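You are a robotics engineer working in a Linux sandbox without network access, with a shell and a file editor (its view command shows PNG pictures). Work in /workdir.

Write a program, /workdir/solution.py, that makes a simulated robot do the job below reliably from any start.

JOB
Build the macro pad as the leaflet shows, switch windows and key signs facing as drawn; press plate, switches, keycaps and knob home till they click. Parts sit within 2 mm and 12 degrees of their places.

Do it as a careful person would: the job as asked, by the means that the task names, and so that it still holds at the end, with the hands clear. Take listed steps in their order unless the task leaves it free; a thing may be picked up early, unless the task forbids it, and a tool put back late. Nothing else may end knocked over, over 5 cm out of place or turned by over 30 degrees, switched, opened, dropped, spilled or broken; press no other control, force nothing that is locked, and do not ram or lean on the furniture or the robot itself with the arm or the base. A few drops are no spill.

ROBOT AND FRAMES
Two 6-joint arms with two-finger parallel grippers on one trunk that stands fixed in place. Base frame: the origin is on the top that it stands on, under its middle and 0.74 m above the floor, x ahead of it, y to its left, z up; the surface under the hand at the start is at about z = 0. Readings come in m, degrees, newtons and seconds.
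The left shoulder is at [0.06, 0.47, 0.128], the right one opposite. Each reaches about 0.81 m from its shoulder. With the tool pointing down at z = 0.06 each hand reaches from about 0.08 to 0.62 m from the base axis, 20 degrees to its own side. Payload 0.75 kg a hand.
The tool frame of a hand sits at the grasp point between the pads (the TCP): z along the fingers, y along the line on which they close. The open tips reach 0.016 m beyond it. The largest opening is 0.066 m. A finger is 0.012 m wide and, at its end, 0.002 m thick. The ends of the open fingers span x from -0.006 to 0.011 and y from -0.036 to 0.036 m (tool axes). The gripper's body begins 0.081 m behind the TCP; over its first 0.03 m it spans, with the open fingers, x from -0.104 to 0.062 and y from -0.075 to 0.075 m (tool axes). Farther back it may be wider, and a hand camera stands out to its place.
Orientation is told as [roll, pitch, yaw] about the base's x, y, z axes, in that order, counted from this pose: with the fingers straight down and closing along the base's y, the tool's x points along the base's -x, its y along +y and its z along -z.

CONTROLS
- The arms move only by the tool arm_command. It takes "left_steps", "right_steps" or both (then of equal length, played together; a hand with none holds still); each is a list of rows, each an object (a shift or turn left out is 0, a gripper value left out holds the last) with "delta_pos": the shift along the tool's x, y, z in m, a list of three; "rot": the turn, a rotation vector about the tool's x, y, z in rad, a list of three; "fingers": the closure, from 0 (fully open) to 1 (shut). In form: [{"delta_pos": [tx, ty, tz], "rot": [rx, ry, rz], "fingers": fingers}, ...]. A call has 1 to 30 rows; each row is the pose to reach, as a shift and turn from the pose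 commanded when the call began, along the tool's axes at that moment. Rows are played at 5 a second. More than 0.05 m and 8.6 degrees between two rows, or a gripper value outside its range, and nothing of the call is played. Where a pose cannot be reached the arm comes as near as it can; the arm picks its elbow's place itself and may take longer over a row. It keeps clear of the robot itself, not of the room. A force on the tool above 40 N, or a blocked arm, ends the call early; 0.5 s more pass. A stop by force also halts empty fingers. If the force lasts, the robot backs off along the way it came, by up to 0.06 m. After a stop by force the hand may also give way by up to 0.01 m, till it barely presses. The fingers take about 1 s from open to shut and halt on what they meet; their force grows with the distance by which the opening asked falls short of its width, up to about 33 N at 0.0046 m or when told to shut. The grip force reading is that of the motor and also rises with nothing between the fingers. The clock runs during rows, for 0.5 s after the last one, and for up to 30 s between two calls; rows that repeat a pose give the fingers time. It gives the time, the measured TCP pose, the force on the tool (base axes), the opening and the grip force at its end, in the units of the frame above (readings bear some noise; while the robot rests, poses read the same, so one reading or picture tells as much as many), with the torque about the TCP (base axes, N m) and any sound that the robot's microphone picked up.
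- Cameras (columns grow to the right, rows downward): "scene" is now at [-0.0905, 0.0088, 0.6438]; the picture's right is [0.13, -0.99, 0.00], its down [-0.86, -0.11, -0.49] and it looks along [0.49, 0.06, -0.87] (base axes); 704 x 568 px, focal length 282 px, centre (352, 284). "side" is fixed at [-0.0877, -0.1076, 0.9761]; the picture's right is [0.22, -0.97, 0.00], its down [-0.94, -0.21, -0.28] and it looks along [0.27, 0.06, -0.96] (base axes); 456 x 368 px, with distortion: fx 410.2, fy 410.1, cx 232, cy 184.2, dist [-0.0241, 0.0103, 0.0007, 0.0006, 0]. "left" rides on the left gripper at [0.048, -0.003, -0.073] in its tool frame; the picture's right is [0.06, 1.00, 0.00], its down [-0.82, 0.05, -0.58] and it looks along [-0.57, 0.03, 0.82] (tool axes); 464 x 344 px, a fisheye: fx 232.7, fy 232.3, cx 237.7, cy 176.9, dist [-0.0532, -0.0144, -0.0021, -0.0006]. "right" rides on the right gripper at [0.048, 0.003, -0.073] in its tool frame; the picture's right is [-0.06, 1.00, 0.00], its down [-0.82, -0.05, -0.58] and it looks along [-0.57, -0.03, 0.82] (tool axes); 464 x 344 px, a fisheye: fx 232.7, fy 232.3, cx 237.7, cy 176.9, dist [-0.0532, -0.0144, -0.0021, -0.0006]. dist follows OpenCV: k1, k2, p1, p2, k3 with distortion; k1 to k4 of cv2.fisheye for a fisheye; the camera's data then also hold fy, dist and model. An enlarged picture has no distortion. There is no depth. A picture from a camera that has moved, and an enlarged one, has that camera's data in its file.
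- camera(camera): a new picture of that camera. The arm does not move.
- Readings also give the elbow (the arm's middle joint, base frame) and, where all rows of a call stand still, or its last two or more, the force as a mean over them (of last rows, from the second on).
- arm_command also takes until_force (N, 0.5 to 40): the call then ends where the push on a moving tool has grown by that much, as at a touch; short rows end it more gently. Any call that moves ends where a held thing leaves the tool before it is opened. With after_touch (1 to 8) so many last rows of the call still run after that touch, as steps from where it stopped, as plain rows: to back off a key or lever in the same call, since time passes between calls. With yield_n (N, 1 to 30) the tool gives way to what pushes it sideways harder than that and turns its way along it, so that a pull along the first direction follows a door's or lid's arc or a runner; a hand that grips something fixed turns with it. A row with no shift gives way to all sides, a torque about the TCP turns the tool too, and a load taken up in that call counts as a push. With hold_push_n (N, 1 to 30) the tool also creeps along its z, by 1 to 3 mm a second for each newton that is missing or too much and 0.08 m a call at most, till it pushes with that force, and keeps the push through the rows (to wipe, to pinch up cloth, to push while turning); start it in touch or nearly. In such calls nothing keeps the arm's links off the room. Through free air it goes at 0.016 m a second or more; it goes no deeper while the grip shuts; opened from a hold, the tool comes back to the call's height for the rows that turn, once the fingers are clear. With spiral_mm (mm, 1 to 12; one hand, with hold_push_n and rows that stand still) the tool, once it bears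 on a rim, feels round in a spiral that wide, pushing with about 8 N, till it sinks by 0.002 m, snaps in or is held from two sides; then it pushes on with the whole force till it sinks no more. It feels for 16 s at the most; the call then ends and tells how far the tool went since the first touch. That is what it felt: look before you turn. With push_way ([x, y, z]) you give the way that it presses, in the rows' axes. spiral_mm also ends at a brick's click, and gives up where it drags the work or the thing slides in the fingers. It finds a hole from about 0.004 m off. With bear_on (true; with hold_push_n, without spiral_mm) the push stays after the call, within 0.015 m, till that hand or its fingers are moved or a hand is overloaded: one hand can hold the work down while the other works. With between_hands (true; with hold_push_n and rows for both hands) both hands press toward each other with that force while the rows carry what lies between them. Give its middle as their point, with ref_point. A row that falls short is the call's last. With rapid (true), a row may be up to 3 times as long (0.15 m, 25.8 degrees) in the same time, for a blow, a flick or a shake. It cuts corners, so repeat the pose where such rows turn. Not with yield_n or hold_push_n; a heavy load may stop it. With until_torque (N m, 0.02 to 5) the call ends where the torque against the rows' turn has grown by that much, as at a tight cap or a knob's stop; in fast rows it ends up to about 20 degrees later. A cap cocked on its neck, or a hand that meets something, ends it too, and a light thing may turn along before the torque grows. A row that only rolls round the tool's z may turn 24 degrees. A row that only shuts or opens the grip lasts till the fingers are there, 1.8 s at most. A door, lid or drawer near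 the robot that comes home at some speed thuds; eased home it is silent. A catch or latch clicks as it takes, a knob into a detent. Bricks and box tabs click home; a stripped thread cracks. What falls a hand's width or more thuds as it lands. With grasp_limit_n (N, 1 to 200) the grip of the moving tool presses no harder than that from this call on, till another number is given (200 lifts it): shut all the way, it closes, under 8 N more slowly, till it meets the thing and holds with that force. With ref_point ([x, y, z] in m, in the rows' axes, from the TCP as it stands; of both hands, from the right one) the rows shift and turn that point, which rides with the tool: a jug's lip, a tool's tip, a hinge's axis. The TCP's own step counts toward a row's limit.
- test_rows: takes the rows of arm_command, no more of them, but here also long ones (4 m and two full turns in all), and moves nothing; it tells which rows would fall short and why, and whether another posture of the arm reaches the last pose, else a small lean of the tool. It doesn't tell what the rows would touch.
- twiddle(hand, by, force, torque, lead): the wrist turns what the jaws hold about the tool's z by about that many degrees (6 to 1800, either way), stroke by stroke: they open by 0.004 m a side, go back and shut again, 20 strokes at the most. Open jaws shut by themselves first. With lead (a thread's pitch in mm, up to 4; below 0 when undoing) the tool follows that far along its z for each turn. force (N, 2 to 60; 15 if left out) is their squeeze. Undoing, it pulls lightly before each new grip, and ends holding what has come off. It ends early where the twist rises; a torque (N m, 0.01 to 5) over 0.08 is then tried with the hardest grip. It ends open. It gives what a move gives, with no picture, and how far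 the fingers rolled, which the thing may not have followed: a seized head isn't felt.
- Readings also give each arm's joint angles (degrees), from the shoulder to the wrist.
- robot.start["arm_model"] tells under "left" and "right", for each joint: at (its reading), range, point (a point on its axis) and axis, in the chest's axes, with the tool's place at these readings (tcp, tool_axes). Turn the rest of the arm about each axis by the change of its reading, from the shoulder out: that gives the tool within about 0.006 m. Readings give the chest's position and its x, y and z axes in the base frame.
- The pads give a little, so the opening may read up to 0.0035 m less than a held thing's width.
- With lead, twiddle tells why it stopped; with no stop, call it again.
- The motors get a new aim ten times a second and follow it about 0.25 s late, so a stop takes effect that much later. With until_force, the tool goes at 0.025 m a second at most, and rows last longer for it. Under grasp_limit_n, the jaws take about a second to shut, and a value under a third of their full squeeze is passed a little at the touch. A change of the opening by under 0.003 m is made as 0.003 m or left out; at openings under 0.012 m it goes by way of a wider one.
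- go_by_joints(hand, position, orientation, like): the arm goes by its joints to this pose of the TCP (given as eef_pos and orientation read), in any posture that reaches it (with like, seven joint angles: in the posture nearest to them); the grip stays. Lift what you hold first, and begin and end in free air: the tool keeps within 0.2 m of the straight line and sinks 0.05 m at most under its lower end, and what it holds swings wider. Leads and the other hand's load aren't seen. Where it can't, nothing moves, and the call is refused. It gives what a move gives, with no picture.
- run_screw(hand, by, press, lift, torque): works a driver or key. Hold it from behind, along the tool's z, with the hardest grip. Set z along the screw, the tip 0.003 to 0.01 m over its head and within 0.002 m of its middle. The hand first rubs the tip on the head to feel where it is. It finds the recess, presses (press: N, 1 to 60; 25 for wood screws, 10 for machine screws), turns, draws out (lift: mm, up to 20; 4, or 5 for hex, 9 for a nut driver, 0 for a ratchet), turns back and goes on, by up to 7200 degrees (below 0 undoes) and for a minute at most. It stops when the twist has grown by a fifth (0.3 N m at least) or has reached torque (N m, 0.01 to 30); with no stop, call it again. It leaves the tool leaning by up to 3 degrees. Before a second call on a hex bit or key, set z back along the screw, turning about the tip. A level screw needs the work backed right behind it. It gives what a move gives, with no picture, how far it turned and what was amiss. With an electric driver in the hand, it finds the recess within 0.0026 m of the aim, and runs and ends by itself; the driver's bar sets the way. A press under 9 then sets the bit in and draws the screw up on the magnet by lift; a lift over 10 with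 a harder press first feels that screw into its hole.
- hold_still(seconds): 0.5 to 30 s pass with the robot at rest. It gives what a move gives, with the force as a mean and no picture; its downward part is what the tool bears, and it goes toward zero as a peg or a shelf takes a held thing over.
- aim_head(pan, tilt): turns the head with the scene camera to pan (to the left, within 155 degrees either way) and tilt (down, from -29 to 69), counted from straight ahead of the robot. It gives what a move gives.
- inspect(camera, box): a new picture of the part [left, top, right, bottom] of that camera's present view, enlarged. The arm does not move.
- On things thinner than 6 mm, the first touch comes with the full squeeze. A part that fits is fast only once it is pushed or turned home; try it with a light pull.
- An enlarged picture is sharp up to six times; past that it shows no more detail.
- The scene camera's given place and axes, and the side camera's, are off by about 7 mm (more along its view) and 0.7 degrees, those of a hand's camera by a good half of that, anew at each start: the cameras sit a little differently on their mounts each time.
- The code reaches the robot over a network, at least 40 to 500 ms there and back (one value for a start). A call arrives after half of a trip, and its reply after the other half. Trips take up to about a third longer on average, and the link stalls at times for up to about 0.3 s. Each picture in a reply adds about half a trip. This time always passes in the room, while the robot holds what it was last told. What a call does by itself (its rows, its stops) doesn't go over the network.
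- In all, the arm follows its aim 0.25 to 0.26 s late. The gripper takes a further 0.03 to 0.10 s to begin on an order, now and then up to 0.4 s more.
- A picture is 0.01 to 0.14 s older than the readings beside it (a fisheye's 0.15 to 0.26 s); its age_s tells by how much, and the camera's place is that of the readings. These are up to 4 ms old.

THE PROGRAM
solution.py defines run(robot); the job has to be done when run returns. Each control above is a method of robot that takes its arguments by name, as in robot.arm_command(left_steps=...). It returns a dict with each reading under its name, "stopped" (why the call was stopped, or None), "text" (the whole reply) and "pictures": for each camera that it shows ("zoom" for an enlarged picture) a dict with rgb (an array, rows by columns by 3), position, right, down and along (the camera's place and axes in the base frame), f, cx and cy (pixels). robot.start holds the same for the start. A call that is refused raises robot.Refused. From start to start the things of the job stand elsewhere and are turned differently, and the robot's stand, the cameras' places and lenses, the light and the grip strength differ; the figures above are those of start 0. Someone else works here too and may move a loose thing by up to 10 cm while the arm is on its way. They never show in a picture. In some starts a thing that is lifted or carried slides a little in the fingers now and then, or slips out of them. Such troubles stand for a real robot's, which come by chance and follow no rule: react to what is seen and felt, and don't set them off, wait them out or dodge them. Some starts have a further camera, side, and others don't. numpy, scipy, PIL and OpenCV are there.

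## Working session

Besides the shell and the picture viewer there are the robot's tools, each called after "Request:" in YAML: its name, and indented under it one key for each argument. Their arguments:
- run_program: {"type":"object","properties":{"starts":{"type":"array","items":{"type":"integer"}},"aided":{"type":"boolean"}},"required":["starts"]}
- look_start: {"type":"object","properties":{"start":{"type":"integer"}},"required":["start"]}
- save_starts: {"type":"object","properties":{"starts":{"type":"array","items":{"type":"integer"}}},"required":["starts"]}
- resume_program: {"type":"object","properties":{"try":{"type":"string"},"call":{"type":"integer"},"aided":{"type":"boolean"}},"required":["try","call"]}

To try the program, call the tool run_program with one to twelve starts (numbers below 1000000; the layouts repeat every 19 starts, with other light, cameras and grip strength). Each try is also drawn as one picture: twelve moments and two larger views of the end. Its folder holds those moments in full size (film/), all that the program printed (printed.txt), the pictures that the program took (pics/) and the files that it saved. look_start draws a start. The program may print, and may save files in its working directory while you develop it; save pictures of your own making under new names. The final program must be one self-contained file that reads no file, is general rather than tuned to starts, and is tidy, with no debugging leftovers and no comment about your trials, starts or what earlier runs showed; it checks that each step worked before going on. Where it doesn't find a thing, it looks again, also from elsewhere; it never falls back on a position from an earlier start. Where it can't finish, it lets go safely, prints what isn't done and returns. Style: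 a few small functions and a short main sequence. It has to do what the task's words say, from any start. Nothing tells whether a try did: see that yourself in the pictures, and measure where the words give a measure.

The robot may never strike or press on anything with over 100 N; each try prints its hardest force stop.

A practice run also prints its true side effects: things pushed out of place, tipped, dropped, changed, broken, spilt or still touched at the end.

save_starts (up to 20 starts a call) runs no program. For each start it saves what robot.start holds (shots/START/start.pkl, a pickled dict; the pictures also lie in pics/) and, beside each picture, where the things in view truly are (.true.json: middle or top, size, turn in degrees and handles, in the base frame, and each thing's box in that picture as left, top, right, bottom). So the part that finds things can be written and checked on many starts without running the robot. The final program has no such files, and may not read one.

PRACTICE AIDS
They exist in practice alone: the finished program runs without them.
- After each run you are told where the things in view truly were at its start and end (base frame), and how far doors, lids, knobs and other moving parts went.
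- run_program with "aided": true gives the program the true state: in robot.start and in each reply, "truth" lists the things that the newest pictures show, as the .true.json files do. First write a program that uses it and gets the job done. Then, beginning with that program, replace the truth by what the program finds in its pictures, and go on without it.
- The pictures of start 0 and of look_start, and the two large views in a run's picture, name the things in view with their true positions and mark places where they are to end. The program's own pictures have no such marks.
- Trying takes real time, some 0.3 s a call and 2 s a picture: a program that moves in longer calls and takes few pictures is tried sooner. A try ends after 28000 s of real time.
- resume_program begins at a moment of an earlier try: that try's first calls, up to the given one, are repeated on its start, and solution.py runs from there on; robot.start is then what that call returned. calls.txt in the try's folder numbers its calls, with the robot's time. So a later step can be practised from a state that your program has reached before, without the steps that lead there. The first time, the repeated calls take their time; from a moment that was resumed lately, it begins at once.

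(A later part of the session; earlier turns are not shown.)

```bash
cd /workdir; cat src/g_bench.py
```

```text
# ---------------------------------------------------------------- what is on the table

STEPS = [("board", shift(0, 0, -5)), ("plate", ORIGIN),
         *((SWITCHES[i // 4], shift(*key, 0)) for i, key in enumerate(KEYS.values())),
         *((colour + " cap", shift(*key, 6.5)) for colour, key in KEYS.items()), ("knob", shift(*SHAFT, 3))]
# For each kind of part: where it is gripped, its width there and the sides it is gripped from; how high over
# its seat it first touches and how high it sits before the click; where the fingertips press it.
Kind = namedtuple("Kind", "centre width yaws entry loose top")
KINDS = {"board": Kind((*SHAFT, 10), 6, range(0, 360, 90), 9, 0, None),
         "plate": Kind((0, 0, -2.3), 50, (0, 180), 16, 2, (-8, 10, 0)),
         "switch": Kind((0, 0, .4), 15.6, range(0, 360, 90), 8, .8, (0, 0, 10.3)),
         "cap": Kind((0, 0, 2.8), 18, range(0, 360, 90), 5, 1, (0, 0, 10.8)),
         "knob": Kind((0, 0, 7), 18, range(0, 360, 30), 12, 1, (0, 0, 15.1))}
PAD_SPOTS = [(x, y) for y in (0, 55) for x in (-55, 0, 55)]  # on the pad and in its lee the head's camera sees nothing
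Grip = namedtuple("Grip", "cost arm pose opening rough", defaults=[None] * 4)


def kind(name):
    return KINDS[name.split()[-1]]


@lru_cache(None)
def face_poses(name):
    """Tip frames, counted from the part, that close on two of its opposite faces."""
    return [back(hand_at(kind(name).centre, yaw, lean), -1 - 2 * abs(np.sin(np.radians(lean))))
            for yaw in kind(name).yaws for lean in (range(-180, 180, 6) if name in SMALL else [0])]


def rough_poses(part):
    """Tip frames, counted from the part, that close on it anyhow: good enough to get it out of a corner."""
    if part.name == "plate":
        return [shift(x, 0, z) @ pose for x, z, pose in product(range(-60, 61, 20), (0, 1.2), face_poses("plate"))]
    return [inv(part.pose) @ hand_at(part.middle + height * Z, yaw, lean)
            for height, yaw, lean in product((-2.5, 3), range(0, 360, 15), range(-36, 37, 12)) if part.name in SMALL]


def detour(part):
    """What a rough grip costs."""
    return 140 + angle(part.pose[:3, 2], Z)


def on_pad(point):
    return (np.abs(point[:2]) < (85, 32)).all()


class Bench:
    """The robot and all that it knows of the table, in the pad frame."""

    def __init__(self, robot):
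        self.robot, self.clicks = robot, []
        self.arms = [Arm(robot, hand, self.clicks) for hand in ("left", "right")]
        self.built, self.loose, self.fixed, self.pad = [], [], [], Model(case_solids(), 1.2)
        self.lost, self.tried, self.dice = [], [], np.random.default_rng(0)

    wanted = property(lambda self: list(dict(STEPS[len(self.built):])))
    ground = property(lambda self: [(GROUND, ORIGIN), (self.pad, ORIGIN)])
    standing = property(lambda self: self.fixed + [(self.pad, ORIGIN)])

    def add(self, name, seat):
        self.built, self.lost, self.tried = self.built + [Part(name, seat, 1)], [], []
        self.pad = Model(self.pad.solids + placed(MODELS[name].solids, seat), 1.2)

    def park(self, but=None):
        for arm in self.arms:
            goal = arm.base @ arm.shoulder @ hand_at((270, 0, 90))
            if arm is not but and arm.miss(goal) > 30:
                arm.move(raised(arm.tip))
                if self.fixed and arm.leeway(arm.clear(arm.tip)) > 0:
                    arm.move(arm.clear(arm.tip))
                arm.move(goal)

    def overview(self):
        """One sharp picture of the table, put together from enlarged ones."""
        self.park()
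        tiles = [self.robot.inspect(camera="scene", box=[u, v, u + 141, v + 114])["pictures"]["zoom"]
                 for v in (196, 306, 416) for u in (148, 282, 416)]
        centres = np.array([(tile["cx"], tile["cy"]) for tile in tiles])
        offsets = centres.max(0) - centres
        rgb = np.zeros((*(offsets.max(0)[::-1] + tiles[0]["rgb"].shape[:2]).astype(int), 3), "u1")
        for tile, offset in zip(tiles, offsets):
            place = np.c_[np.eye(2), offset]
            cv2.warpAffine(tile["rgb"], place, rgb.shape[1::-1], rgb, borderMode=cv2.BORDER_TRANSPARENT)
        return dict(tiles[0], rgb=rgb)

    def find_case(self):
        """Fix the pad frame by the case on its mat, and find the leaflet."""
        for pan, tilt in ((0, 60), (8, 57), (-8, 63)):
            self.robot.aim_head(pan=pan, tilt=tilt)
            picture = self.overview()
            view = View(picture, camera_pose(picture))
            jig, score = view.seek(JIG, [shift(240, 50, -TABLE) @ turn(-90 * Z)], 150, reaches=(12, 6, 3, 2, 1.5))
            print('jig', twist(jig), score)  #D
            if score > .5:
                break
        else:
            raise Trouble("the case is not found")
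        self.head = inv(jig) @ view.pose
        base = inv(shift(*jig[:2, 3], -TABLE) @ swing(jig[:3, 2], Z) @ frame(jig[:3, :3]))
        for arm in self.arms:
            arm.base = base
        whole = View(self.robot.camera(camera="scene")["pictures"]["scene"], self.head)
        guesses = [shift(x, 205, TABLE + 3) @ turn(Z * a) for x in (-60, 40, 140) for a in range(-12, 13, 4)]
        leaflet, _ = whole.seek(LEAFLET, guesses, 70, reaches=(20, 10, 6, 5), slack=(50, 50, 1, 1, 1, 10))
        self.fixed = [(GROUND, ORIGIN), (LEAFLET, leaflet), (STAND, base)]
        self.survey(picture)

    def calibrate(self, arm):
        """Look at the empty case from several sides, to learn the arm's errors."""
        self.park(but=arm)
        known, looks = arm.find_fingers(), 0
        for yaw, lean in ((0, 25), (55, 25), (-55, 25), (0, 0), (90, 0), (180, 0)):
            T = turn(Z * 180 * (arm.hand == "left")) @ hand_at((25, 0, 80), yaw, lean)
            if arm.leeway(T) > 0:
                arm.move(T)
                known = known or arm.find_fingers()
                looks += known and self.see_jig(arm)
        if looks < 2:
            raise Trouble(f"the {arm.hand} hand's camera does not show its fingers and the case")

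    def see_jig(self, arm):
        """Learn from one look at the case on its mat; tells whether it was seen."""
        guesses = [arm.tip @ inv(arm.tip_at(e)) for e in self.dice.multivariate_normal(arm.errors, arm.doubt, 30)]
        view, spread = arm.look(0 * Z, 200), np.mean([length(T[:3, 3]) for T in guesses])
        guesses = [shift(view.pose[:3, 2] * (T[:3, 3] @ view.pose[:3, 2])) @ frame(T[:3, :3]) for T in guesses]
        seen, score = view.seek(JIG, guesses, 8 + 1.3 * spread, arm.own(), 6, reaches=(5, 4, 3, 2, 1, .6))
        show(view, 'jig %.2f' % score, (JIG, seen, arm.own()))  #D
        print('    jig', twist(seen), '%.2f' % score)  #D
        if score > .55:
            arm.learn(seen, 0 * Z)
        return score > .55

    def locate(self, arm, point, others=()):
        """Look at the pad, and learn from it where the hand is; gives the view."""
        others = [*others, *arm.own(), self.fixed[0]]
        for reach in (4, 10):
            view = arm.look(point, 130 if len(self.built) > 1 else 170)
            seen, score = view.seek(self.pad, [ORIGIN], reach, others,
                                    reaches=(1.5, 1, .6, .4), slack=(1, 1, .5, .05, .05, .5))
            show(view, 'pad %.2f' % score, (self.pad, seen, others))  #D
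            print('   ', CALLS[0], 'pad', twist(seen)[[0, 1, 2, 5]], '%.2f' % score)  #D
            if score > .4:
                arm.learn(seen, point)
                view.pose = inv(seen) @ view.pose
                return view
        raise Trouble("the pad is not seen")

    def survey(self, picture=None):
        """Find all loose parts anew with the head's camera."""
        view = View(picture or self.overview(), self.head)
        plan, self.loose = Plan(view, (-350, 450), (-310, 220), MAT + 5), []
        plan.hide(self.fixed)
        for name in (name for name in FLAT if name in self.wanted):
            self.loose.append(plan.flat_part(name))
            plan.hide([self.loose[-1].thing])
        plan.hide([(self.pad, ORIGIN)])
        for part in plan.small_parts([name for name in self.wanted if name in SMALL], self.ground):
            self.loose.append(Part(part.name, rested(view, *part.thing, self.ground), part.score))
        print('survey', *('%s %.2f %s;' % (p.name, p.score, p.middle[:2].round()) for p in self.loose if p.score > .3))  #D

    def hover(self, point, height):
        """Hold an open hand over a point, turned as it may; gives the arm, if there is room for one."""
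        yaws = self.dice.permutation(range(0, 360, 45))
        for lean, spare, arm, yaw in product((0, 20, -20, 35), (12, 3), self.arms, yaws):
            T = back(hand_at(point, yaw, lean), height)
            if arm.can(T, spare) and clearance(arm.way_out(T), 66, self.standing, 15) > 12:
                self.park(but=arm)
                if arm.opening < 60:
                    arm.grip(66)
                arm.travel(T)
                return arm

    def look_for(self, arm, name, point, width):
        """A hand's view round a point; on the pad, whose clutter would drown a small part, the pad is left out."""
        view, plain = arm.look(point, width), on_pad(point) and name not in (*FLAT, "knob")
        return view.without(self.ground + arm.own(), MODELS[name]) if plain else view

    def scan(self, name, point, expected):
        """Find anew, with a hand's camera, what lies round a point; gives the parts of that name."""
        height, width = (115, 220) if name in FLAT else (45, 120)
        if not (arm := self.hover(point, height)):
            return []
        view, others = self.look_for(arm, name, point, width), arm.own()
        plan = Plan(view, *np.add.outer(point[:2], (-width / 2, width / 2)), point[2])
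        plan.hide(others)
        found = (self.scan_flat if name in FLAT else self.scan_small)(plan, name, point, expected, others)
        show(view, ' '.join('%s %.2f' % (p.name[:5], p.score) for p in found), *((*p.thing, others) for p in found))  #D
        print('   ', CALLS[0], arm.hand, 'scan', point.round(), *('%s %.2f %s t%.0f;' % (p.name, p.score, p.middle.round(), angle(p.pose[:3, 2], Z)) for p in found))  #D
        self.loose += found
        return [part for part in found if part.name == name and part.score > SURE]

    def scan_flat(self, plan, name, point, expected, others):
        """Forget where the board or plate was thought to be; gives it, if the plan shows it."""
        self.loose = [part for part in self.loose if part.name != name]
        plan.hide([self.fixed[0], *(part.thing for part in self.loose if part.name in FLAT)])
        found = [plan.flat_part(name, others + self.ground)]
        if expected:
            found.append(refit(plan.view, expected, 15, others))
        return [part for part in [best(found)] if part.score > .6]

    def scan_small(self, plan, name, point, expected, others):
        """Forget what was thought to lie round the point; gives the loose parts that the plan shows there."""
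        plan.hide(self.fixed)
        steps = (0, -15, 15, -30, 30) if name == "knob" and on_pad(point) else [0]  # there it does not stand out
        cells = [point + (x, y, 0) for x, y in product(steps, steps)]
        names = [name] if on_pad(point) else self.wanted
        found = plan.small_parts(names, self.ground, others, 9 + len(cells), cells, expected)
        found = [Part(part.name, rested(plan.view, *part.thing, self.ground), part.score)
                 for part in found if part.score > .33 and apart(part, self.built[2:], 7)]
        found = [part for part in found if length(part.middle - point) < 50]
        self.loose = [part for part in self.loose if length(part.middle - point) > 30 and apart(part, found, 14)]
        return found

    def look_again(self, arm, part):
        """The part as the hand's camera sees it from close by."""
        view, others = self.look_for(arm, part.name, part.middle, 140 if part.name in FLAT else 55), arm.own()
        if part.name in FLAT:
            seen = refit(view, part, 10, others + self.ground)
        else:
            seen = recognise(view, part.middle, [part.name], self.ground, others, part)
        show(view, 'again %.2f' % seen.score, (*seen.thing, others))  #D
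        print('   ', CALLS[0], 'again', twist(inv(part.pose) @ seen.pose), '%.2f' % seen.score, 't%.0f' % angle(seen.pose[:3, 2], Z))  #D
        if seen.score < (.6 if part.name in FLAT else .3):
            raise Trouble("it is not where it was seen")
        return seen

    def strain(self, arm, name, grip, seat):
        """How awkward it is to seat a part that is held like this; from 50 on it needs another grip."""
        T = shift(2 * Z) @ seat @ grip
        if leaning(grip) > 20 or not arm.can(T, 0):
            return 100
        return 20 * max(0, 1 - clearance([T], kind(name).width + 3, self.standing)) + 5 * max(0, 12 - arm.leeway(T))

    def grips(self, part, seat, rough=False):
        """The grips that the arms can take on a part; one that needs no second grip is far cheaper."""
        opening = kind(part.name).width + (16 if rough else 8)
        near = [other.thing for other in self.loose if 11 < length(other.middle - part.middle) < 110]
        for pose in rough_poses(part) if rough else face_poses(part.name):
            T = part.pose @ pose
            arms = [arm for arm in self.arms if leaning(T) < LEAN + 2 and arm.can(T, 0)
                    and (part.name != "plate" or arm.can(PLATE_REST @ pose))]
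            path = arms and [T, back(T, 12), *arms[0].way_out(back(T, LOOK))]
            shut = clearance([T], kind(part.name).width, self.standing) if arms and rough else 6
            if arms and (room := min(shut, clearance(path, opening, self.standing))) > -1.5:
                risk = (.3 * leaning(T) + 25 * max(0, 1 - room, 2 - clearance(path[:3], opening, near))
                        + 12 * rough * np.clip(T[2, 3] - part.middle[2], 0, 3)
                        + 60 * sum(length(twist(inv(T) @ other)) < 15 for other in self.tried))
                for arm in arms:
                    strain = 0 if rough else self.strain(arm, part.name, pose, seat)
                    effort = detour(part) if rough else leaning(pose) + (strain if strain < 35 else 100)
                    way = 3 * max(0, 10 - arm.leeway(T)) + min(.2 * arm.miss(path[2]), 10)
                    yield Grip(risk + effort + way, arm, pose, opening, rough)

    def choose_grip(self, part, seat):
        """The cheapest grip; its cost is infinite if there is none."""
        options = [Grip(np.inf), *self.grips(part, seat)]
        if all(grip.cost > detour(part) for grip in options):
            options += self.grips(part, seat, rough=True)
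        return min(options, key=lambda grip: grip.cost)

    def leads(self, name, seat):
        """Points to look at for a part, with what is expected there: where it was lost or seen, then all over."""
        def faith(part):
            return part.score - .05 * sum(length(T[:3, 3] - part.middle) < 25 for T in self.tried)

        def named():
            parts = [part for part in self.loose if part.name == name and (faith(part) > SURE or name in FLAT)]
            parts.sort(key=lambda part: min(self.choose_grip(part, seat).cost, 400) - 100 * part.score)
            return [(part.middle, part) for part in sorted(parts, key=lambda part: not on_pad(part.middle))]
        while self.lost:
            yield self.lost.pop(0), None
        yield from 2 * named()
        for most in (6, None):
            self.survey()
            yield from named()
            yield from ((self.under(spot), None) for spot in PAD_SPOTS if name in SMALL)
            unclear = [part for part in self.loose if name in SMALL and (faith(part) < .7 or part.name == "knob")]
            yield from ((part.middle, None) for part in sorted(unclear, key=faith, reverse=True)[:most])
        step = 70 if name in SMALL else 140
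        for point in sorted(product(range(-280, 421, step), range(-280, 141, step)), key=length):
            yield self.under(point), None

    def under(self, point):
        """Where the middle of a part would be that lay under this point."""
        return np.r_[point[:2], heights(np.array([point]), self.ground) + 6]

    def free_spots(self):
        """Points where the ground is level and empty all round, the nearest to the case first."""
        cells = np.stack(np.meshgrid(np.arange(-280, 350, 5), np.arange(-220, 170, 5), [0.]), -1)[:, :, 0]
        things = self.standing + [other.thing for other in self.loose]
        level = cells[..., 2] = heights(cells.reshape(-1, 3), things).reshape(cells.shape[:2])
        ring = cv2.getStructuringElement(cv2.MORPH_ELLIPSE, (13, 13))
        free = (cv2.morphologyEx(level, cv2.MORPH_GRADIENT, ring) < .5) & (level < MAT + 1)
        return sorted(cells[::4, ::4][free[::4, ::4]], key=length)
```

```bash
cd /workdir; cat src/h_job.py
```

```text
# ---------------------------------------------------------------- the job


def find(bench, name, seat):
    """The handiest part of that name that a hand's camera sees."""
    for lead in bench.leads(name, seat):
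        costs = {part: bench.choose_grip(part, seat).cost for part in bench.scan(name, *lead)}
        if min(costs.values(), default=np.inf) < np.inf:
            return min(costs, key=costs.get)
    raise Trouble("it is nowhere within reach")


def fits(arm, name):
    """Whether the shut fingers stand as far apart as that part is wide."""
    return -3.5 < arm.opening - kind(name).width < 1.5


def check_grip(bench, arm):
    """Make sure that the hand still holds its part, and see how the part sits in it."""
    (hand, (model, T)), name = arm.own(), arm.held.name
    if not fits(arm, name):
        said(arm, 'bad opening')  #D
        raise Trouble("the fingers do not hold it")
    view = arm.look(carry(T, model.middle), 120 if name in FLAT else 40)
    seen = refit(view, Part(name, T, 1), 5, [hand, *bench.ground])
    show(view, 'held %.2f' % seen.score, (*seen.thing, [hand]))  #D
    print('   ', CALLS[0], 'held', twist(inv(T) @ seen.pose), '%.2f' % seen.score, 'w %.1f' % arm.opening)  #D
    if seen.score < (.6 if name in FLAT else SURE):
        raise Trouble("it is not seen in the fingers")
    arm.held.pose = inv(arm.tip) @ seen.pose


def approach(bench, part, seat):
    """Bring a hand before a part, till a close look confirms the grip; gives the grip and the part as seen."""
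    for count in range(4):
        grip = bench.choose_grip(part, seat)
        if not (arm := grip.arm):
            raise Trouble("it cannot be gripped where it lies")
        goal = part.pose @ grip.pose
        print('   ', CALLS[0], 'grip', '%.0f' % grip.cost, arm.hand, 'rough' * grip.rough, 'lean %.0f in part %.0f' % (leaning(goal), leaning(grip.pose)))  #D
        if count and arm.miss(back(goal, LOOK)) < 10:
            break
        bench.park(but=arm)
        arm.grip(grip.opening)
        arm.travel(back(goal, LOOK))
        bench.tried.append(goal)
        seen = bench.look_again(arm, part)
        bench.tried.pop()
        part.pose = shift(-Z * np.clip(drop(*seen.thing, bench.ground), -4, 4) * (part.name in SMALL)) @ seen.pose
    if length(twist(inv(goal) @ seen.pose @ grip.pose)) > 15:
        bench.tried.append(goal)
        raise Trouble("the looks at it do not agree")
    return grip, seen


def sidestep(bench, part):
    """The small step, if any, after which the part rises most clear of the pad: it may lie under a cap's skirt."""
    def room(step):
        points = carry(shift(step) @ part.pose, part.model.points[::3])
        return min(bench.pad.distance(points + height * Z, 1).min() for height in range(3, 15, 2))
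    return max([0 * X] + [turn(Z * a)[:3, 0] * 3.5 for a in range(0, 360, 45)], key=room)


def pick(bench, part, seat):
    """Take up a part; gives the grip."""
    grip, seen = approach(bench, part, seat)
    arm, goal = grip.arm, seen.pose @ grip.pose
    if abs(arm.opening - grip.opening) > 3:
        arm.grip(grip.opening)
    bench.tried.append(goal)
    arm.settle(back(goal, 10), 1)
    if all(arm.reach(back(goal, 2.5), 8) for _ in range(2)):
        said(arm, 'blocked')  #D
        raise Trouble("something is in the fingers' way")
    arm.move(goal)
    for deeper in (0, 1, 2):
        if (short := -(inv(goal) @ arm.tip)[2, 3]) > .7 and arm.force[2] < 6:
            arm.move(back(goal, -deeper - short / 2))
    print('    miss', twist(inv(goal) @ arm.tip)[:3], arm.force)  #D
    arm.grip(0)
    if not (arm.opening > 6 if grip.rough else fits(arm, part.name)):
        said(arm, 'bad grip')  #D
        arm.grip(grip.opening)
        raise Trouble("the fingers do not close on it")
    bench.loose.remove(part)
    arm.held = Part(part.name, inv(arm.tip) @ seen.pose, 1)
    arm.held.pose[1, 3] -= carry(arm.held.pose, kind(part.name).centre)[1]
    if (step := sidestep(bench, part)).any():
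        print('    sidestep', step)  #D
        arm.move(shift(step + 1.5 * Z) @ arm.tip)
    arm.move(shift(25 * Z) @ arm.tip)
    if not grip.rough:
        check_grip(bench, arm)
    return grip


def let_go(arm):
    """Ease off, open the fingers a little and draw them back."""
    arm.send(arm.aim)
    arm.grip(max(kind(arm.held.name).width, arm.opening) + 4)
    arm.held = None
    arm.move(back(arm.tip, 25))


def resting_place(bench, arm, seat):
    """A hand pose that puts a flat part back, and a small one on a free spot, as upright as may be."""
    held, options = arm.held, []
    if held.name in FLAT:
        return PLATE_REST @ inv(held.pose) if held.name == "plate" else bench.tried[-1]
    for spot, yaw in product(bench.free_spots(), bench.dice.permutation(range(0, 360, 45))):
        T = righted(shift(spot) @ turn(Z * yaw) @ inv(held.pose), LEAN - 2)
        points = np.vstack([carry(held.pose, held.model.corners), hand_points(round(arm.opening + 6)) - 1.5 * Z])
        T = shift(Z * (spot[2] - carry(T, points)[:, 2].min())) @ T
        reachable = arm.can(T, 8) and arm.leeway(raised(T)) > 3
        if reachable and clearance([shift(4 * Z) @ T], arm.opening + 6, bench.standing) > 2:
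            grips = bench.grips(toppled(Part(held.name, T @ held.pose, 1)), seat)
            options.append((min((grip.cost for grip in grips), default=np.inf), T))
            if len(options) == 10:
                break
    if not options:
        raise Trouble("there is no free spot for it")
    return min(options, key=lambda option: option[0])[1]


def set_down(bench, arm, seat):
    """Put the held part down, to take it anew."""
    goal = resting_place(bench, arm, seat)
    part = toppled(Part(arm.held.name, goal @ arm.held.pose, 1))
    print('   ', CALLS[0], 'set down', twist(part.pose), 'tilt %.0f' % angle(part.pose[:3, 2], Z))  #D
    arm.travel(raised(goal))
    if arm.miss(raised(goal)) > 12:
        raise Trouble("the hand does not get to the free spot")
    arm.lower(goal)
    said(arm, 'landed'); print('    miss', twist(inv(goal) @ arm.tip)[:3])  #D
    bench.loose.append(part)
    let_go(arm)


def fetch(bench, name, seat):
    """Take up a part, and take it anew till it is held so that it can go to its seat; gives the arm."""
    for _ in range(6):
        grip = pick(bench, find(bench, name, seat), seat)
        if not grip.rough and bench.strain(grip.arm, name, inv(grip.arm.held.pose), seat) < 50:
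            return grip.arm
        set_down(bench, grip.arm, seat)
    raise Trouble("it cannot be gripped the right way")


def insert(bench, arm, seat):
    """Lower the held part into its seat."""
    def over(height):
        return shift(Z * height) @ seat @ inv(arm.held.pose)

    def height():
        return (arm.tip @ arm.held.pose - seat)[2, 3] - part.loose

    def arrived():
        fingers_on_plate = name in SWITCHES and arm.tip[2, 3] < 1
        return bench.clicks or height() < (3 if fingers_on_plate else 1.5)
    name, part = arm.held.name, kind(arm.held.name)
    arm.travel(over(part.entry + 25))
    for _ in range(4):
        if name in FLAT:  # it hides the case, which is therefore looked at from beside
            arm.move(over(part.entry + 25))
            arm.move(shift(-60 * np.sign(arm.tip[1, 0]) * Y) @ over(part.entry + 25))
            bench.locate(arm, seat[:3, 3])
            arm.move(over(part.entry + 25))
        arm.move(over(part.entry + 8))
        check_grip(bench, arm)
        if bench.strain(arm, name, inv(arm.held.pose), seat) > 70:
            raise Trouble("it has shifted in the fingers")
        if name in SMALL:
            bench.locate(arm, seat[:3, 3])
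        arm.settle(over(part.entry + 2), .5)
        arm.reach(over(-3), 4)
        said(arm, 'reach'); where(arm, seat)  #D
        if not arrived() and (height() < 8 or name in SMALL):
            arm.push(8, spiral_mm=2)
            said(arm, 'spiral'); where(arm, seat)  #D
        if arrived():
            if not bench.clicks:
                arm.push(12)
                said(arm, 'push'); where(arm, seat)  #D
            bench.lost = [bench.under(seat[:3, 3])]
            return let_go(arm)
    raise Trouble("it does not go in")


def in_seat(bench, arm, name, seat):
    """Whether a look shows the part in its seat, be it pressed home or not."""
    model, guess = MODELS[name], shift(Z * kind(name).loose * (not bench.clicks)) @ seat
    view, others = bench.locate(arm, seat[:3, 3], [(model, guess)]), arm.own() + [(bench.pad, ORIGIN)]
    T, score = view.seek(model, [guess], 3, others, slack=(1, 2))
    off = length(carry(T, model.corners) - carry(guess, model.corners)).max()
    show(view, 'seat %.2f' % score, (model, T, others))  #D
    print('   ', CALLS[0], 'seated', twist(inv(guess) @ T), 'off %.1f' % off, '%.2f' % score, 'clicks', len(bench.clicks))  #D
    return score > .55 and off < (6 if name in FLAT else 3)


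def press_home(arm, top):
    """Press on a point of the pad with shut fingers, harder and harder till it clicks."""
    goal = shift(top) @ frame(righted(arm.tip)[:3, :3])
    if arm.leeway(goal) < 8:
        raise Trouble("it is too far off for this hand to press")
    arm.move(back(goal, 15))
    arm.grip(0)
    arm.settle(back(goal, 6), .7)
    arm.reach(back(goal, -4), 4)
    said(arm, 'touch')  #D
    for force in (14, 21, 28, 36):
        if not arm.clicks:
            arm.push(force)
            said(arm, 'press %d' % force)  #D
    arm.move(back(goal, 25))


def recover(bench, seat):
    """Lift the hands out of the work; put down what they still hold, or note where it fell."""
    for arm in bench.arms:
        if arm.tip[2, 3] < HIGH - 15:
            arm.move(back(arm.tip, 15))
        if arm.held:
            arm.grip(0)
            if arm.opening > 1.2:
                set_down(bench, arm, seat)
            else:
                near = [spot for spot in PAD_SPOTS if arm.held.name in SMALL and length(arm.tip[:2, 3] - spot) < 120]
                arm.held, bench.lost = None, [bench.under(point) for point in (arm.tip[:3, 3], *near)]


def install(bench, name, seat):
    """Fit one part; after any trouble, go on from what a new look shows."""
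    top, presses = kind(name).top, 0
    bench.clicks.clear()
    for attempt in range(20):
        print('=== step', len(bench.built), name, 'attempt', attempt, 'call', CALLS[0])  #D
        try:
            recover(bench, seat)
            arm = any(length(point - seat[:3, 3]) < 25 for point in bench.lost) and bench.hover(seat[:3, 3], 35)
            if not (arm and in_seat(bench, arm, name, seat)):
                arm = fetch(bench, name, seat)
                bench.clicks.clear()
                insert(bench, arm, seat)
                if not (in_seat(bench, arm, name, seat) or bench.clicks):
                    raise Trouble("it is not in its seat")
            if top and not bench.clicks:
                press_home(arm, carry(seat, top))
                presses += 1
                if not bench.clicks and presses < 3:
                    raise Trouble("it has not clicked")
                if not bench.clicks:
                    print(f"Not done for sure: the {name} is in its seat, but no click was heard")
            return bench.add(name, seat)
        except (Trouble, bench.robot.Refused) as trouble:
            print(f"{name}: {trouble}")
    raise Trouble(f"the {name} could not be fitted")


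def withdraw(bench):
    """Lower whatever is still held till it touches, let go of it, and take the hands away."""
    for arm in bench.arms:
        if arm.held:
            arm.lower(frame(arm.tip[:3, :3], bench.under(arm.tip[:3, 3])))
            let_go(arm)
    bench.park()


def run(robot):
    bench = Bench(robot)
    try:
        bench.find_case()
        for arm in reversed(bench.arms):
            bench.calibrate(arm)
        for name, seat in STEPS:
            checkpoint(bench)  #D
            install(bench, name, seat)
    except (Trouble, robot.Refused) as trouble:
        print(f"Not done: {trouble}. Still to be fitted: {', '.join(bench.wanted)}")
    try:
        withdraw(bench)
    except (Trouble, robot.Refused) as trouble:
        print(f"Not done: the hands are not clear: {trouble}")
```

```bash
cd /workdir; cat src/f_arm.py; cat /tmp/d6.py
```

```text
# ---------------------------------------------------------------- the arms

LINKS = [(Z, (0, 0, 0)), (Y, (60, 0, 300)), (Y, (0, 0, 300)), (Z, (0, 0, 0)), (Y, (0, 0, 0)), (Z, (0, 0, 200))]
LOWEST, HIGHEST = np.array([(-170, -100, 26, -170, 10, -172), (170, 67, 174, 170, 124, 172)])
DOWN, TIP = turn(180 * Y), shift(3, 0, 16.5)
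LOOK, HIGH = 30, 55  # how far before a grip the hand looks, and how high it travels
LEAN, WALL = 42, 645  # how far a hand may lean, and how far to the side an elbow may go
# For each joint: how far it sags, how far friction holds it back, and how soft it is.
SAG, PLAY, SOFTNESS = np.array([(0, -1, -.3, 0, 0, 0), (.15, .7, .35, .2, .2, .2), (1, 1, 1, 3, 3, 3)])
# How much an arm's errors may change between two looks, and how exact a look is.
DRIFT, NOISE = np.diag([0, 0, 0, .05, .05, .2, .8, .8, .6]) ** 2, np.diag([.2, .2, .5, .8, .5, .2]) ** 2


class Trouble(Exception):
    """A step did not work out."""


def tool_pose(q):
    """The tool as seen from the shoulder."""
    T = np.eye(4)
    for a, (axis, link) in zip(q, LINKS):
        T = T @ turn(a * axis) @ shift(link)
    return T


def posture(T):
    """Joint angles for a tool pose, or for the nearest one within the arm's length."""
    x, y, z = T[:3, 3] - 200 * T[:3, 2]
    upper, far, slant = np.hypot(60, 300), np.clip(length([x, y, z]), 70, 603), np.arctan2(np.hypot(x, y), z)
    swivel = np.arctan2(y, x)
    shoulder = slant - np.arccos((far ** 2 + 60 ** 2) / (2 * upper * far)) - np.arctan2(60, 300)
    forearm = slant + np.arccos((far ** 2 - 60 ** 2) / (600 * far))
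    W = Rotation.from_euler("ZY", (swivel, forearm)).as_matrix().T @ T[:3, :3]
    return np.degrees([swivel, shoulder, forearm - shoulder,
                       np.arctan2(W[1, 2], W[0, 2]), np.arccos(W[2, 2].clip(-1, 1)), np.arctan2(W[2, 1], -W[2, 0])])


@lru_cache(None)
def fingers(opening, step=1):
    """Both fingers in the tip frame: the tool's axes, midway between the fingertips."""
    blade = slab((-5.07, 5.07), (0, 1.64), [0]) + slab((-31.7, 19.7), (7.4, 40.2), [-80])
    knuckle = slab((0, 23), (10, 34), (-57, -80))
    return Model([("black", np.add(corners, [0, opening / 2, 0]) * [1, side, 1])
                  for corners in (blade, knuckle) for side in (-1, 1)], step)


@lru_cache(None)
def hand_points(opening):
    """Points on the fingers and, with a margin, on the gripper's body, camera and wrist."""
    points = fingers(opening, 2.5).points
    return np.vstack([points[points[:, 2] > -36], slab(np.linspace(-112, 64, 9), np.linspace(-80, 80, 8), (-93, -135)),
                      slab((25, 50, 75), (-30, 0, 30), (-74, -125)), disc(90, *range(-160, -281, -30), n=8)])


def back(T, distance):
    return T @ shift(0, 0, -distance)


def raised(T):
    """The pose lifted till the hand could swing down over all things."""
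    return shift(Z * max(0, HIGH + 216 - back(T, 216)[2, 3])) @ T


def hand_at(point, yaw=0, lean=0):
    return shift(point) @ turn(Z * yaw) @ turn(Y * lean) @ DOWN


def leaning(T):
    return angle(T[:3, 2], -Z)


def righted(T, lean=0):
    """The pose turned about the tip till the hand leans by no more than that."""
    return shift(T[:3, 3]) @ turn(unit(np.cross(T[:3, 2], -Z)) * max(0, leaning(T) - lean)) @ frame(T[:3, :3])


def clearance(poses, opening, things, most=6):
    """The least distance between the hand, in any of these poses, and the things."""
    points = np.vstack([carry(T, hand_points(round(opening))) for T in poses])
    return min((model.distance(carry(inv(P), points), most).min() for model, P in things), default=most)


class Arm:
    """One arm with its camera. Poses are those of the tip frame in the pad frame."""

    def __init__(self, robot, hand, clicks):
        self.robot, self.hand, self.clicks, self.reply, self.base = robot, hand, clicks, robot.start, np.eye(4)
        self.shoulder = shift(1000 * np.add(robot.start["chest position"], robot.start["arm_model"][hand]["point"][1]))
        self.lens = robot.start["pictures"][hand]
        self.eye = inv(self.shoulder @ tool_pose(self.q) @ TIP) @ camera_pose(self.lens)
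        self.errors, self.doubt = np.zeros(9), np.diag([1.5, 1, 1, 3, 3, 4, 10, 10, 4]) ** 2
        self.aim, self.sag, self.held = self.q, SAG.copy(), None

    tip = property(lambda self: self.tip_at(self.errors))
    opening = property(lambda self: 1000 * self.reply[self.hand + "_gripper_width"])
    force = property(lambda self: np.array(self.reply[self.hand + "_ft_force"]))

    @property
    def q(self):
        turned = frame(Rotation.from_euler("xyz", self.reply[self.hand + "_orientation"], degrees=True).as_matrix())
        return posture(inv(self.shoulder) @ shift(1000 * np.array(self.reply[self.hand + "_eef_pos"])) @ turned @ DOWN)

    def tip_at(self, errors):
        return shift(errors[6:]) @ self.base @ self.shoulder @ tool_pose(self.q + errors[:6]) @ TIP

    def joints(self, goal):
        return posture(inv(shift(self.errors[6:]) @ self.base @ self.shoulder) @ goal @ inv(TIP)) - self.errors[:6]

    def leeway(self, goal):
        """About how many degrees the arm stays off its joint limits, its own foot, the trunk and the wall."""
        q, shoulder = self.joints(goal), self.base @ self.shoulder
        elbow, wrist = carry(shoulder @ turn(Z * q[0]) @ turn(Y * q[1]), 300 * Z), (back(goal, 216) - shoulder)[:2, 3]
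        gaps = np.array([length(wrist) - 160, max(440 - abs(wrist[0]), wrist[1] + 20), WALL - elbow[0]])
        return min(*(q - LOWEST), *(HIGHEST - q), *gaps / 4)

    def learn(self, seen, point):
        """Take in the pose at which the pad appears, as joint offsets and a shift of the base."""
        def near(T):
            return twist(shift(-point) @ T @ shift(point))
        H = np.array([near(self.tip_at(self.errors + e) @ inv(self.tip)) for e in np.eye(9)]).T
        self.doubt = self.doubt + DRIFT
        gain = self.doubt @ H.T @ np.linalg.inv(H @ self.doubt @ H.T + NOISE)
        self.errors, self.doubt = self.errors + gain @ near(inv(seen)), self.doubt - gain @ H @ self.doubt

    def look(self, point, width):
        """An enlarged picture of about that many mm round a point, taken at rest, since pictures come late."""
        self.order(self.robot.hold_still, self.aim, seconds=.5)
        camera, lens = self.tip @ self.eye, self.lens
        ray = carry(inv(camera), point)
        off = np.radians(angle(ray, Z))
        off *= np.polyval([*lens["dist"][::-1], 1], off ** 2)
        half = np.clip(lens["f"] * width / 2 / length(ray), 39, 165)
        centre = np.clip(off * lens["f"] * unit(ray[:2]) + [lens["cx"], lens["cy"]], half + 1,
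                         np.array(lens["rgb"].shape[1::-1]) - half - 1)
        reply = self.robot.inspect(camera=self.hand, box=np.r_[centre - half, centre + half].tolist())
        note(self, reply, camera)  #D
        return View(reply["pictures"]["zoom"], camera)

    def own(self):
        """The fingers and what they hold, as things."""
        held = [(self.held.model, self.tip @ self.held.pose)] if self.held else []
        return [(fingers(round(self.opening)), self.tip), *held]

    def find_fingers(self):
        """Correct the camera's place on the hand by the look of the open fingers; tells whether they were seen."""
        view = self.look(self.tip[:3, 3], 90)
        guesses = [shift(view.pose[:3, 2] * d) @ self.tip for d in range(-20, 21, 4)]
        seen, score = view.seek(fingers(round(self.opening, 1)), guesses, 12, reaches=(6, 4, 2, 1, .5), slack=(5, .01))
        print('    fingers', twist(inv(self.tip) @ seen)[:3], '%.2f' % score)  #D
        if score > .6:
            self.eye = inv(seen) @ view.pose
        return score > .6

    def order(self, control, aim, **arguments):
        """Call a control that sends the joints to that aim; tells whether it was stopped."""
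        self.reply = control(**arguments)
        for sound in re.findall("snap|pop", "".join(re.findall("heard.*", self.reply["text"]))):
            self.clicks[:] = [sound] if sound == "snap" else []
        self.aim = self.q + self.sag if self.reply["stopped"] or aim is None else aim
        return bool(self.reply["stopped"])

    def rows(self, aim, rows, **options):
        return self.order(self.robot.arm_command, aim, **{self.hand + "_steps": rows}, **options)

    def glide(self, aim, force):
        """Go in a straight line to these joint angles, or till the hand meets that force."""
        step = twist(inv(tool_pose(self.aim)) @ tool_pose(aim))
        rows = [{"delta_pos": (v[:3] / 1000).tolist(), "rot": np.radians(v[3:]).tolist()}
                for v in np.linspace(0, step, min(31, 3 + int(length(step) / 6)))[1:]]
        return self.rows(aim, rows, until_force=force)

    def send(self, aim):
        """Go to these angles by the joints; if that is refused, in shorter stages or else in a straight line."""
        T = self.shoulder @ tool_pose(aim)
        like = np.insert(aim * ([-1, 1, 1, -1, 1, -1] if self.hand == "left" else 1), 2, 0)
        orientation = Rotation.from_matrix((T @ DOWN)[:3, :3]).as_euler("xyz", degrees=True)
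        try:
            return self.order(self.robot.go_by_joints, aim, hand=self.hand, position=(T[:3, 3] / 1000).tolist(),
                              orientation=orientation.tolist(), like=like.tolist())
        except self.robot.Refused:
            if np.abs(aim - self.aim).max() > 50:
                return self.send((self.aim + aim) / 2) or self.send(aim)
            return self.glide(aim, 20)

    def aim_for(self, goal):
        """Joint aims that make up for the friction on the way to the goal."""
        q = self.joints(goal)
        way = np.sign(q - self.q) * (np.abs(q - self.q) > .03)
        return np.where(way, q + self.sag + way * PLAY, self.aim), way

    def miss(self, goal):
        """How far the tip is from a pose, where height and turns count for less."""
        return length(twist(inv(goal) @ self.tip) * [1, 1, .4, .3, .3, .3])

    def move(self, goal):
        """Go to a pose through free air."""
        start, (aim, way) = self.aim, self.aim_for(goal)
        if self.send(aim):
            if "blocked" in (why := self.reply["stopped"]):
                self.glide(start, 20)
            raise Trouble(why)
        self.sag = (self.sag + .4 * np.abs(way) * (aim - self.q - way * PLAY - self.sag)).clip(SAG - .6, SAG + .6)

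    def settle(self, goal, within):
        """Come down to a pose, again and again till the tip is within about so many mm of it."""
        for count in range(12):
            self.move(back(goal, 4))
            self.move(goal)
            if self.miss(goal) < within + .04 * count:
                break
            if self.miss(goal) > 3 and count > 1:
                print('      unsettled', self.hand, twist(inv(goal) @ self.tip), self.joints(goal), self.q, self.aim)  #D
                raise Trouble("the hand does not get there")
        print('      settled', count + 1, twist(inv(goal) @ self.tip))  #D

    def clear(self, T):
        """The pose lifted and drawn away from the leaflet and the trunk, where the hand can turn freely."""
        (x, y), side = (T - self.base)[:2, 3], -np.sign(self.shoulder[1, 3])
        ahead = np.clip(y, 150, 60 - self.base[1, 3]) - y
        return shift(side * max(0, min(ahead / 2, 200 - side * x)), ahead, 0) @ raised(T)

    def travel(self, goal):
        """Up, across and down."""
        if self.miss(goal) > 15:
            start, end = self.clear(self.tip), self.clear(goal)
            way = (start - end)[:3, 3]
            for T in (raised(self.tip), start, shift(way / 2 * (length(way) > 250)) @ end, end, raised(goal)):
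                if self.miss(T) > 8 and self.leeway(T) > 0:
                    self.move(T)
        self.move(goal)

    def way_out(self, T):
        """Poses on the way from this one to where the hand can turn freely."""
        return [T, *np.linspace(raised(T), self.clear(T), 3)]

    def can(self, goal, spare=3):
        return all(self.leeway(T) > spare for T in (goal, back(goal, LOOK), self.clear(back(goal, LOOK))))

    def reach(self, goal, force):
        """Go straight on to a pose, or till the hand meets that force; tells whether it met something."""
        return self.glide(self.aim_for(goal)[0], force)

    def lower(self, goal):
        """Come down till what is held rests. The joints' friction can feign a touch, so each stage is tried twice."""
        for height, force in ((11, 12), (11, 12), (-6, 3), (-6, 7)):
            if (self.tip - goal)[2, 3] > max(height, 0) + 3:
                self.reach(shift(height * Z) @ goal, force)

    def push(self, force, **options):
        """Press straight down. The soft joints give way at a slant, so the aim goes along that slant."""
        levers = np.array([(self.tip_at(self.errors + e) - self.tip)[:3, 3] for e in np.eye(9)[:6]])
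        way = -unit(levers[:, 2] * SOFTNESS @ levers) @ self.tip[:3, :3]
        if force <= 30:
            self.rows(None, [{}] * 10, hold_push_n=force, push_way=way.tolist(), **options)
        else:
            rows = [{"delta_pos": (way * far).tolist()} for far in np.linspace(.002, .04, 20)]
            self.rows(None, rows, until_force=force)

    def grip(self, opening):
        self.rows(self.aim, [{"fingers": float(1 - min(opening / 66, 1))}] * 2)
import sys; A=sys.argv[1:]; sys.argv=sys.argv[:1]
exec(open('/tmp/f5.py').read())
cv2.setNumThreads(1)
D=pickle.load(open(f'/tmp/cands{A[0]}.pkl','rb')); LL={}
for d in D:
    if d['run'] not in LL: LL[d['run']]={x['n']:x for x in looks('/workdir/runs/'+d['run'])}
    B=restore(R,d['run'],d['state']); x=LL[d['run']][d['n']]; name=d['name']; pt=d['pt']; t0=time.time()
    v=viewof(x).without(B.ground+x['own'],MODELS[name])
    plan=Plan(v,*np.add.outer(pt[:2],(-60,60)),pt[2]); plan.hide(x['own']); f=B.scan_small(plan,name,pt,None,x['own'])
    vis=[(p.round(),t) for p,t in d['truth'] if length(p[:2]-pt[:2])<48]
    if vis or f: print(d['run'][9:],'%04d'%d['n'],name,*['%s t%d'%v for v in vis],'|',*('%.2f %s t%.0f;' % (p.score, p.middle.round(), angle(p.pose[:3, 2], Z)) for p in f),'%.0fs'%(time.time()-t0),flush=True)
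```

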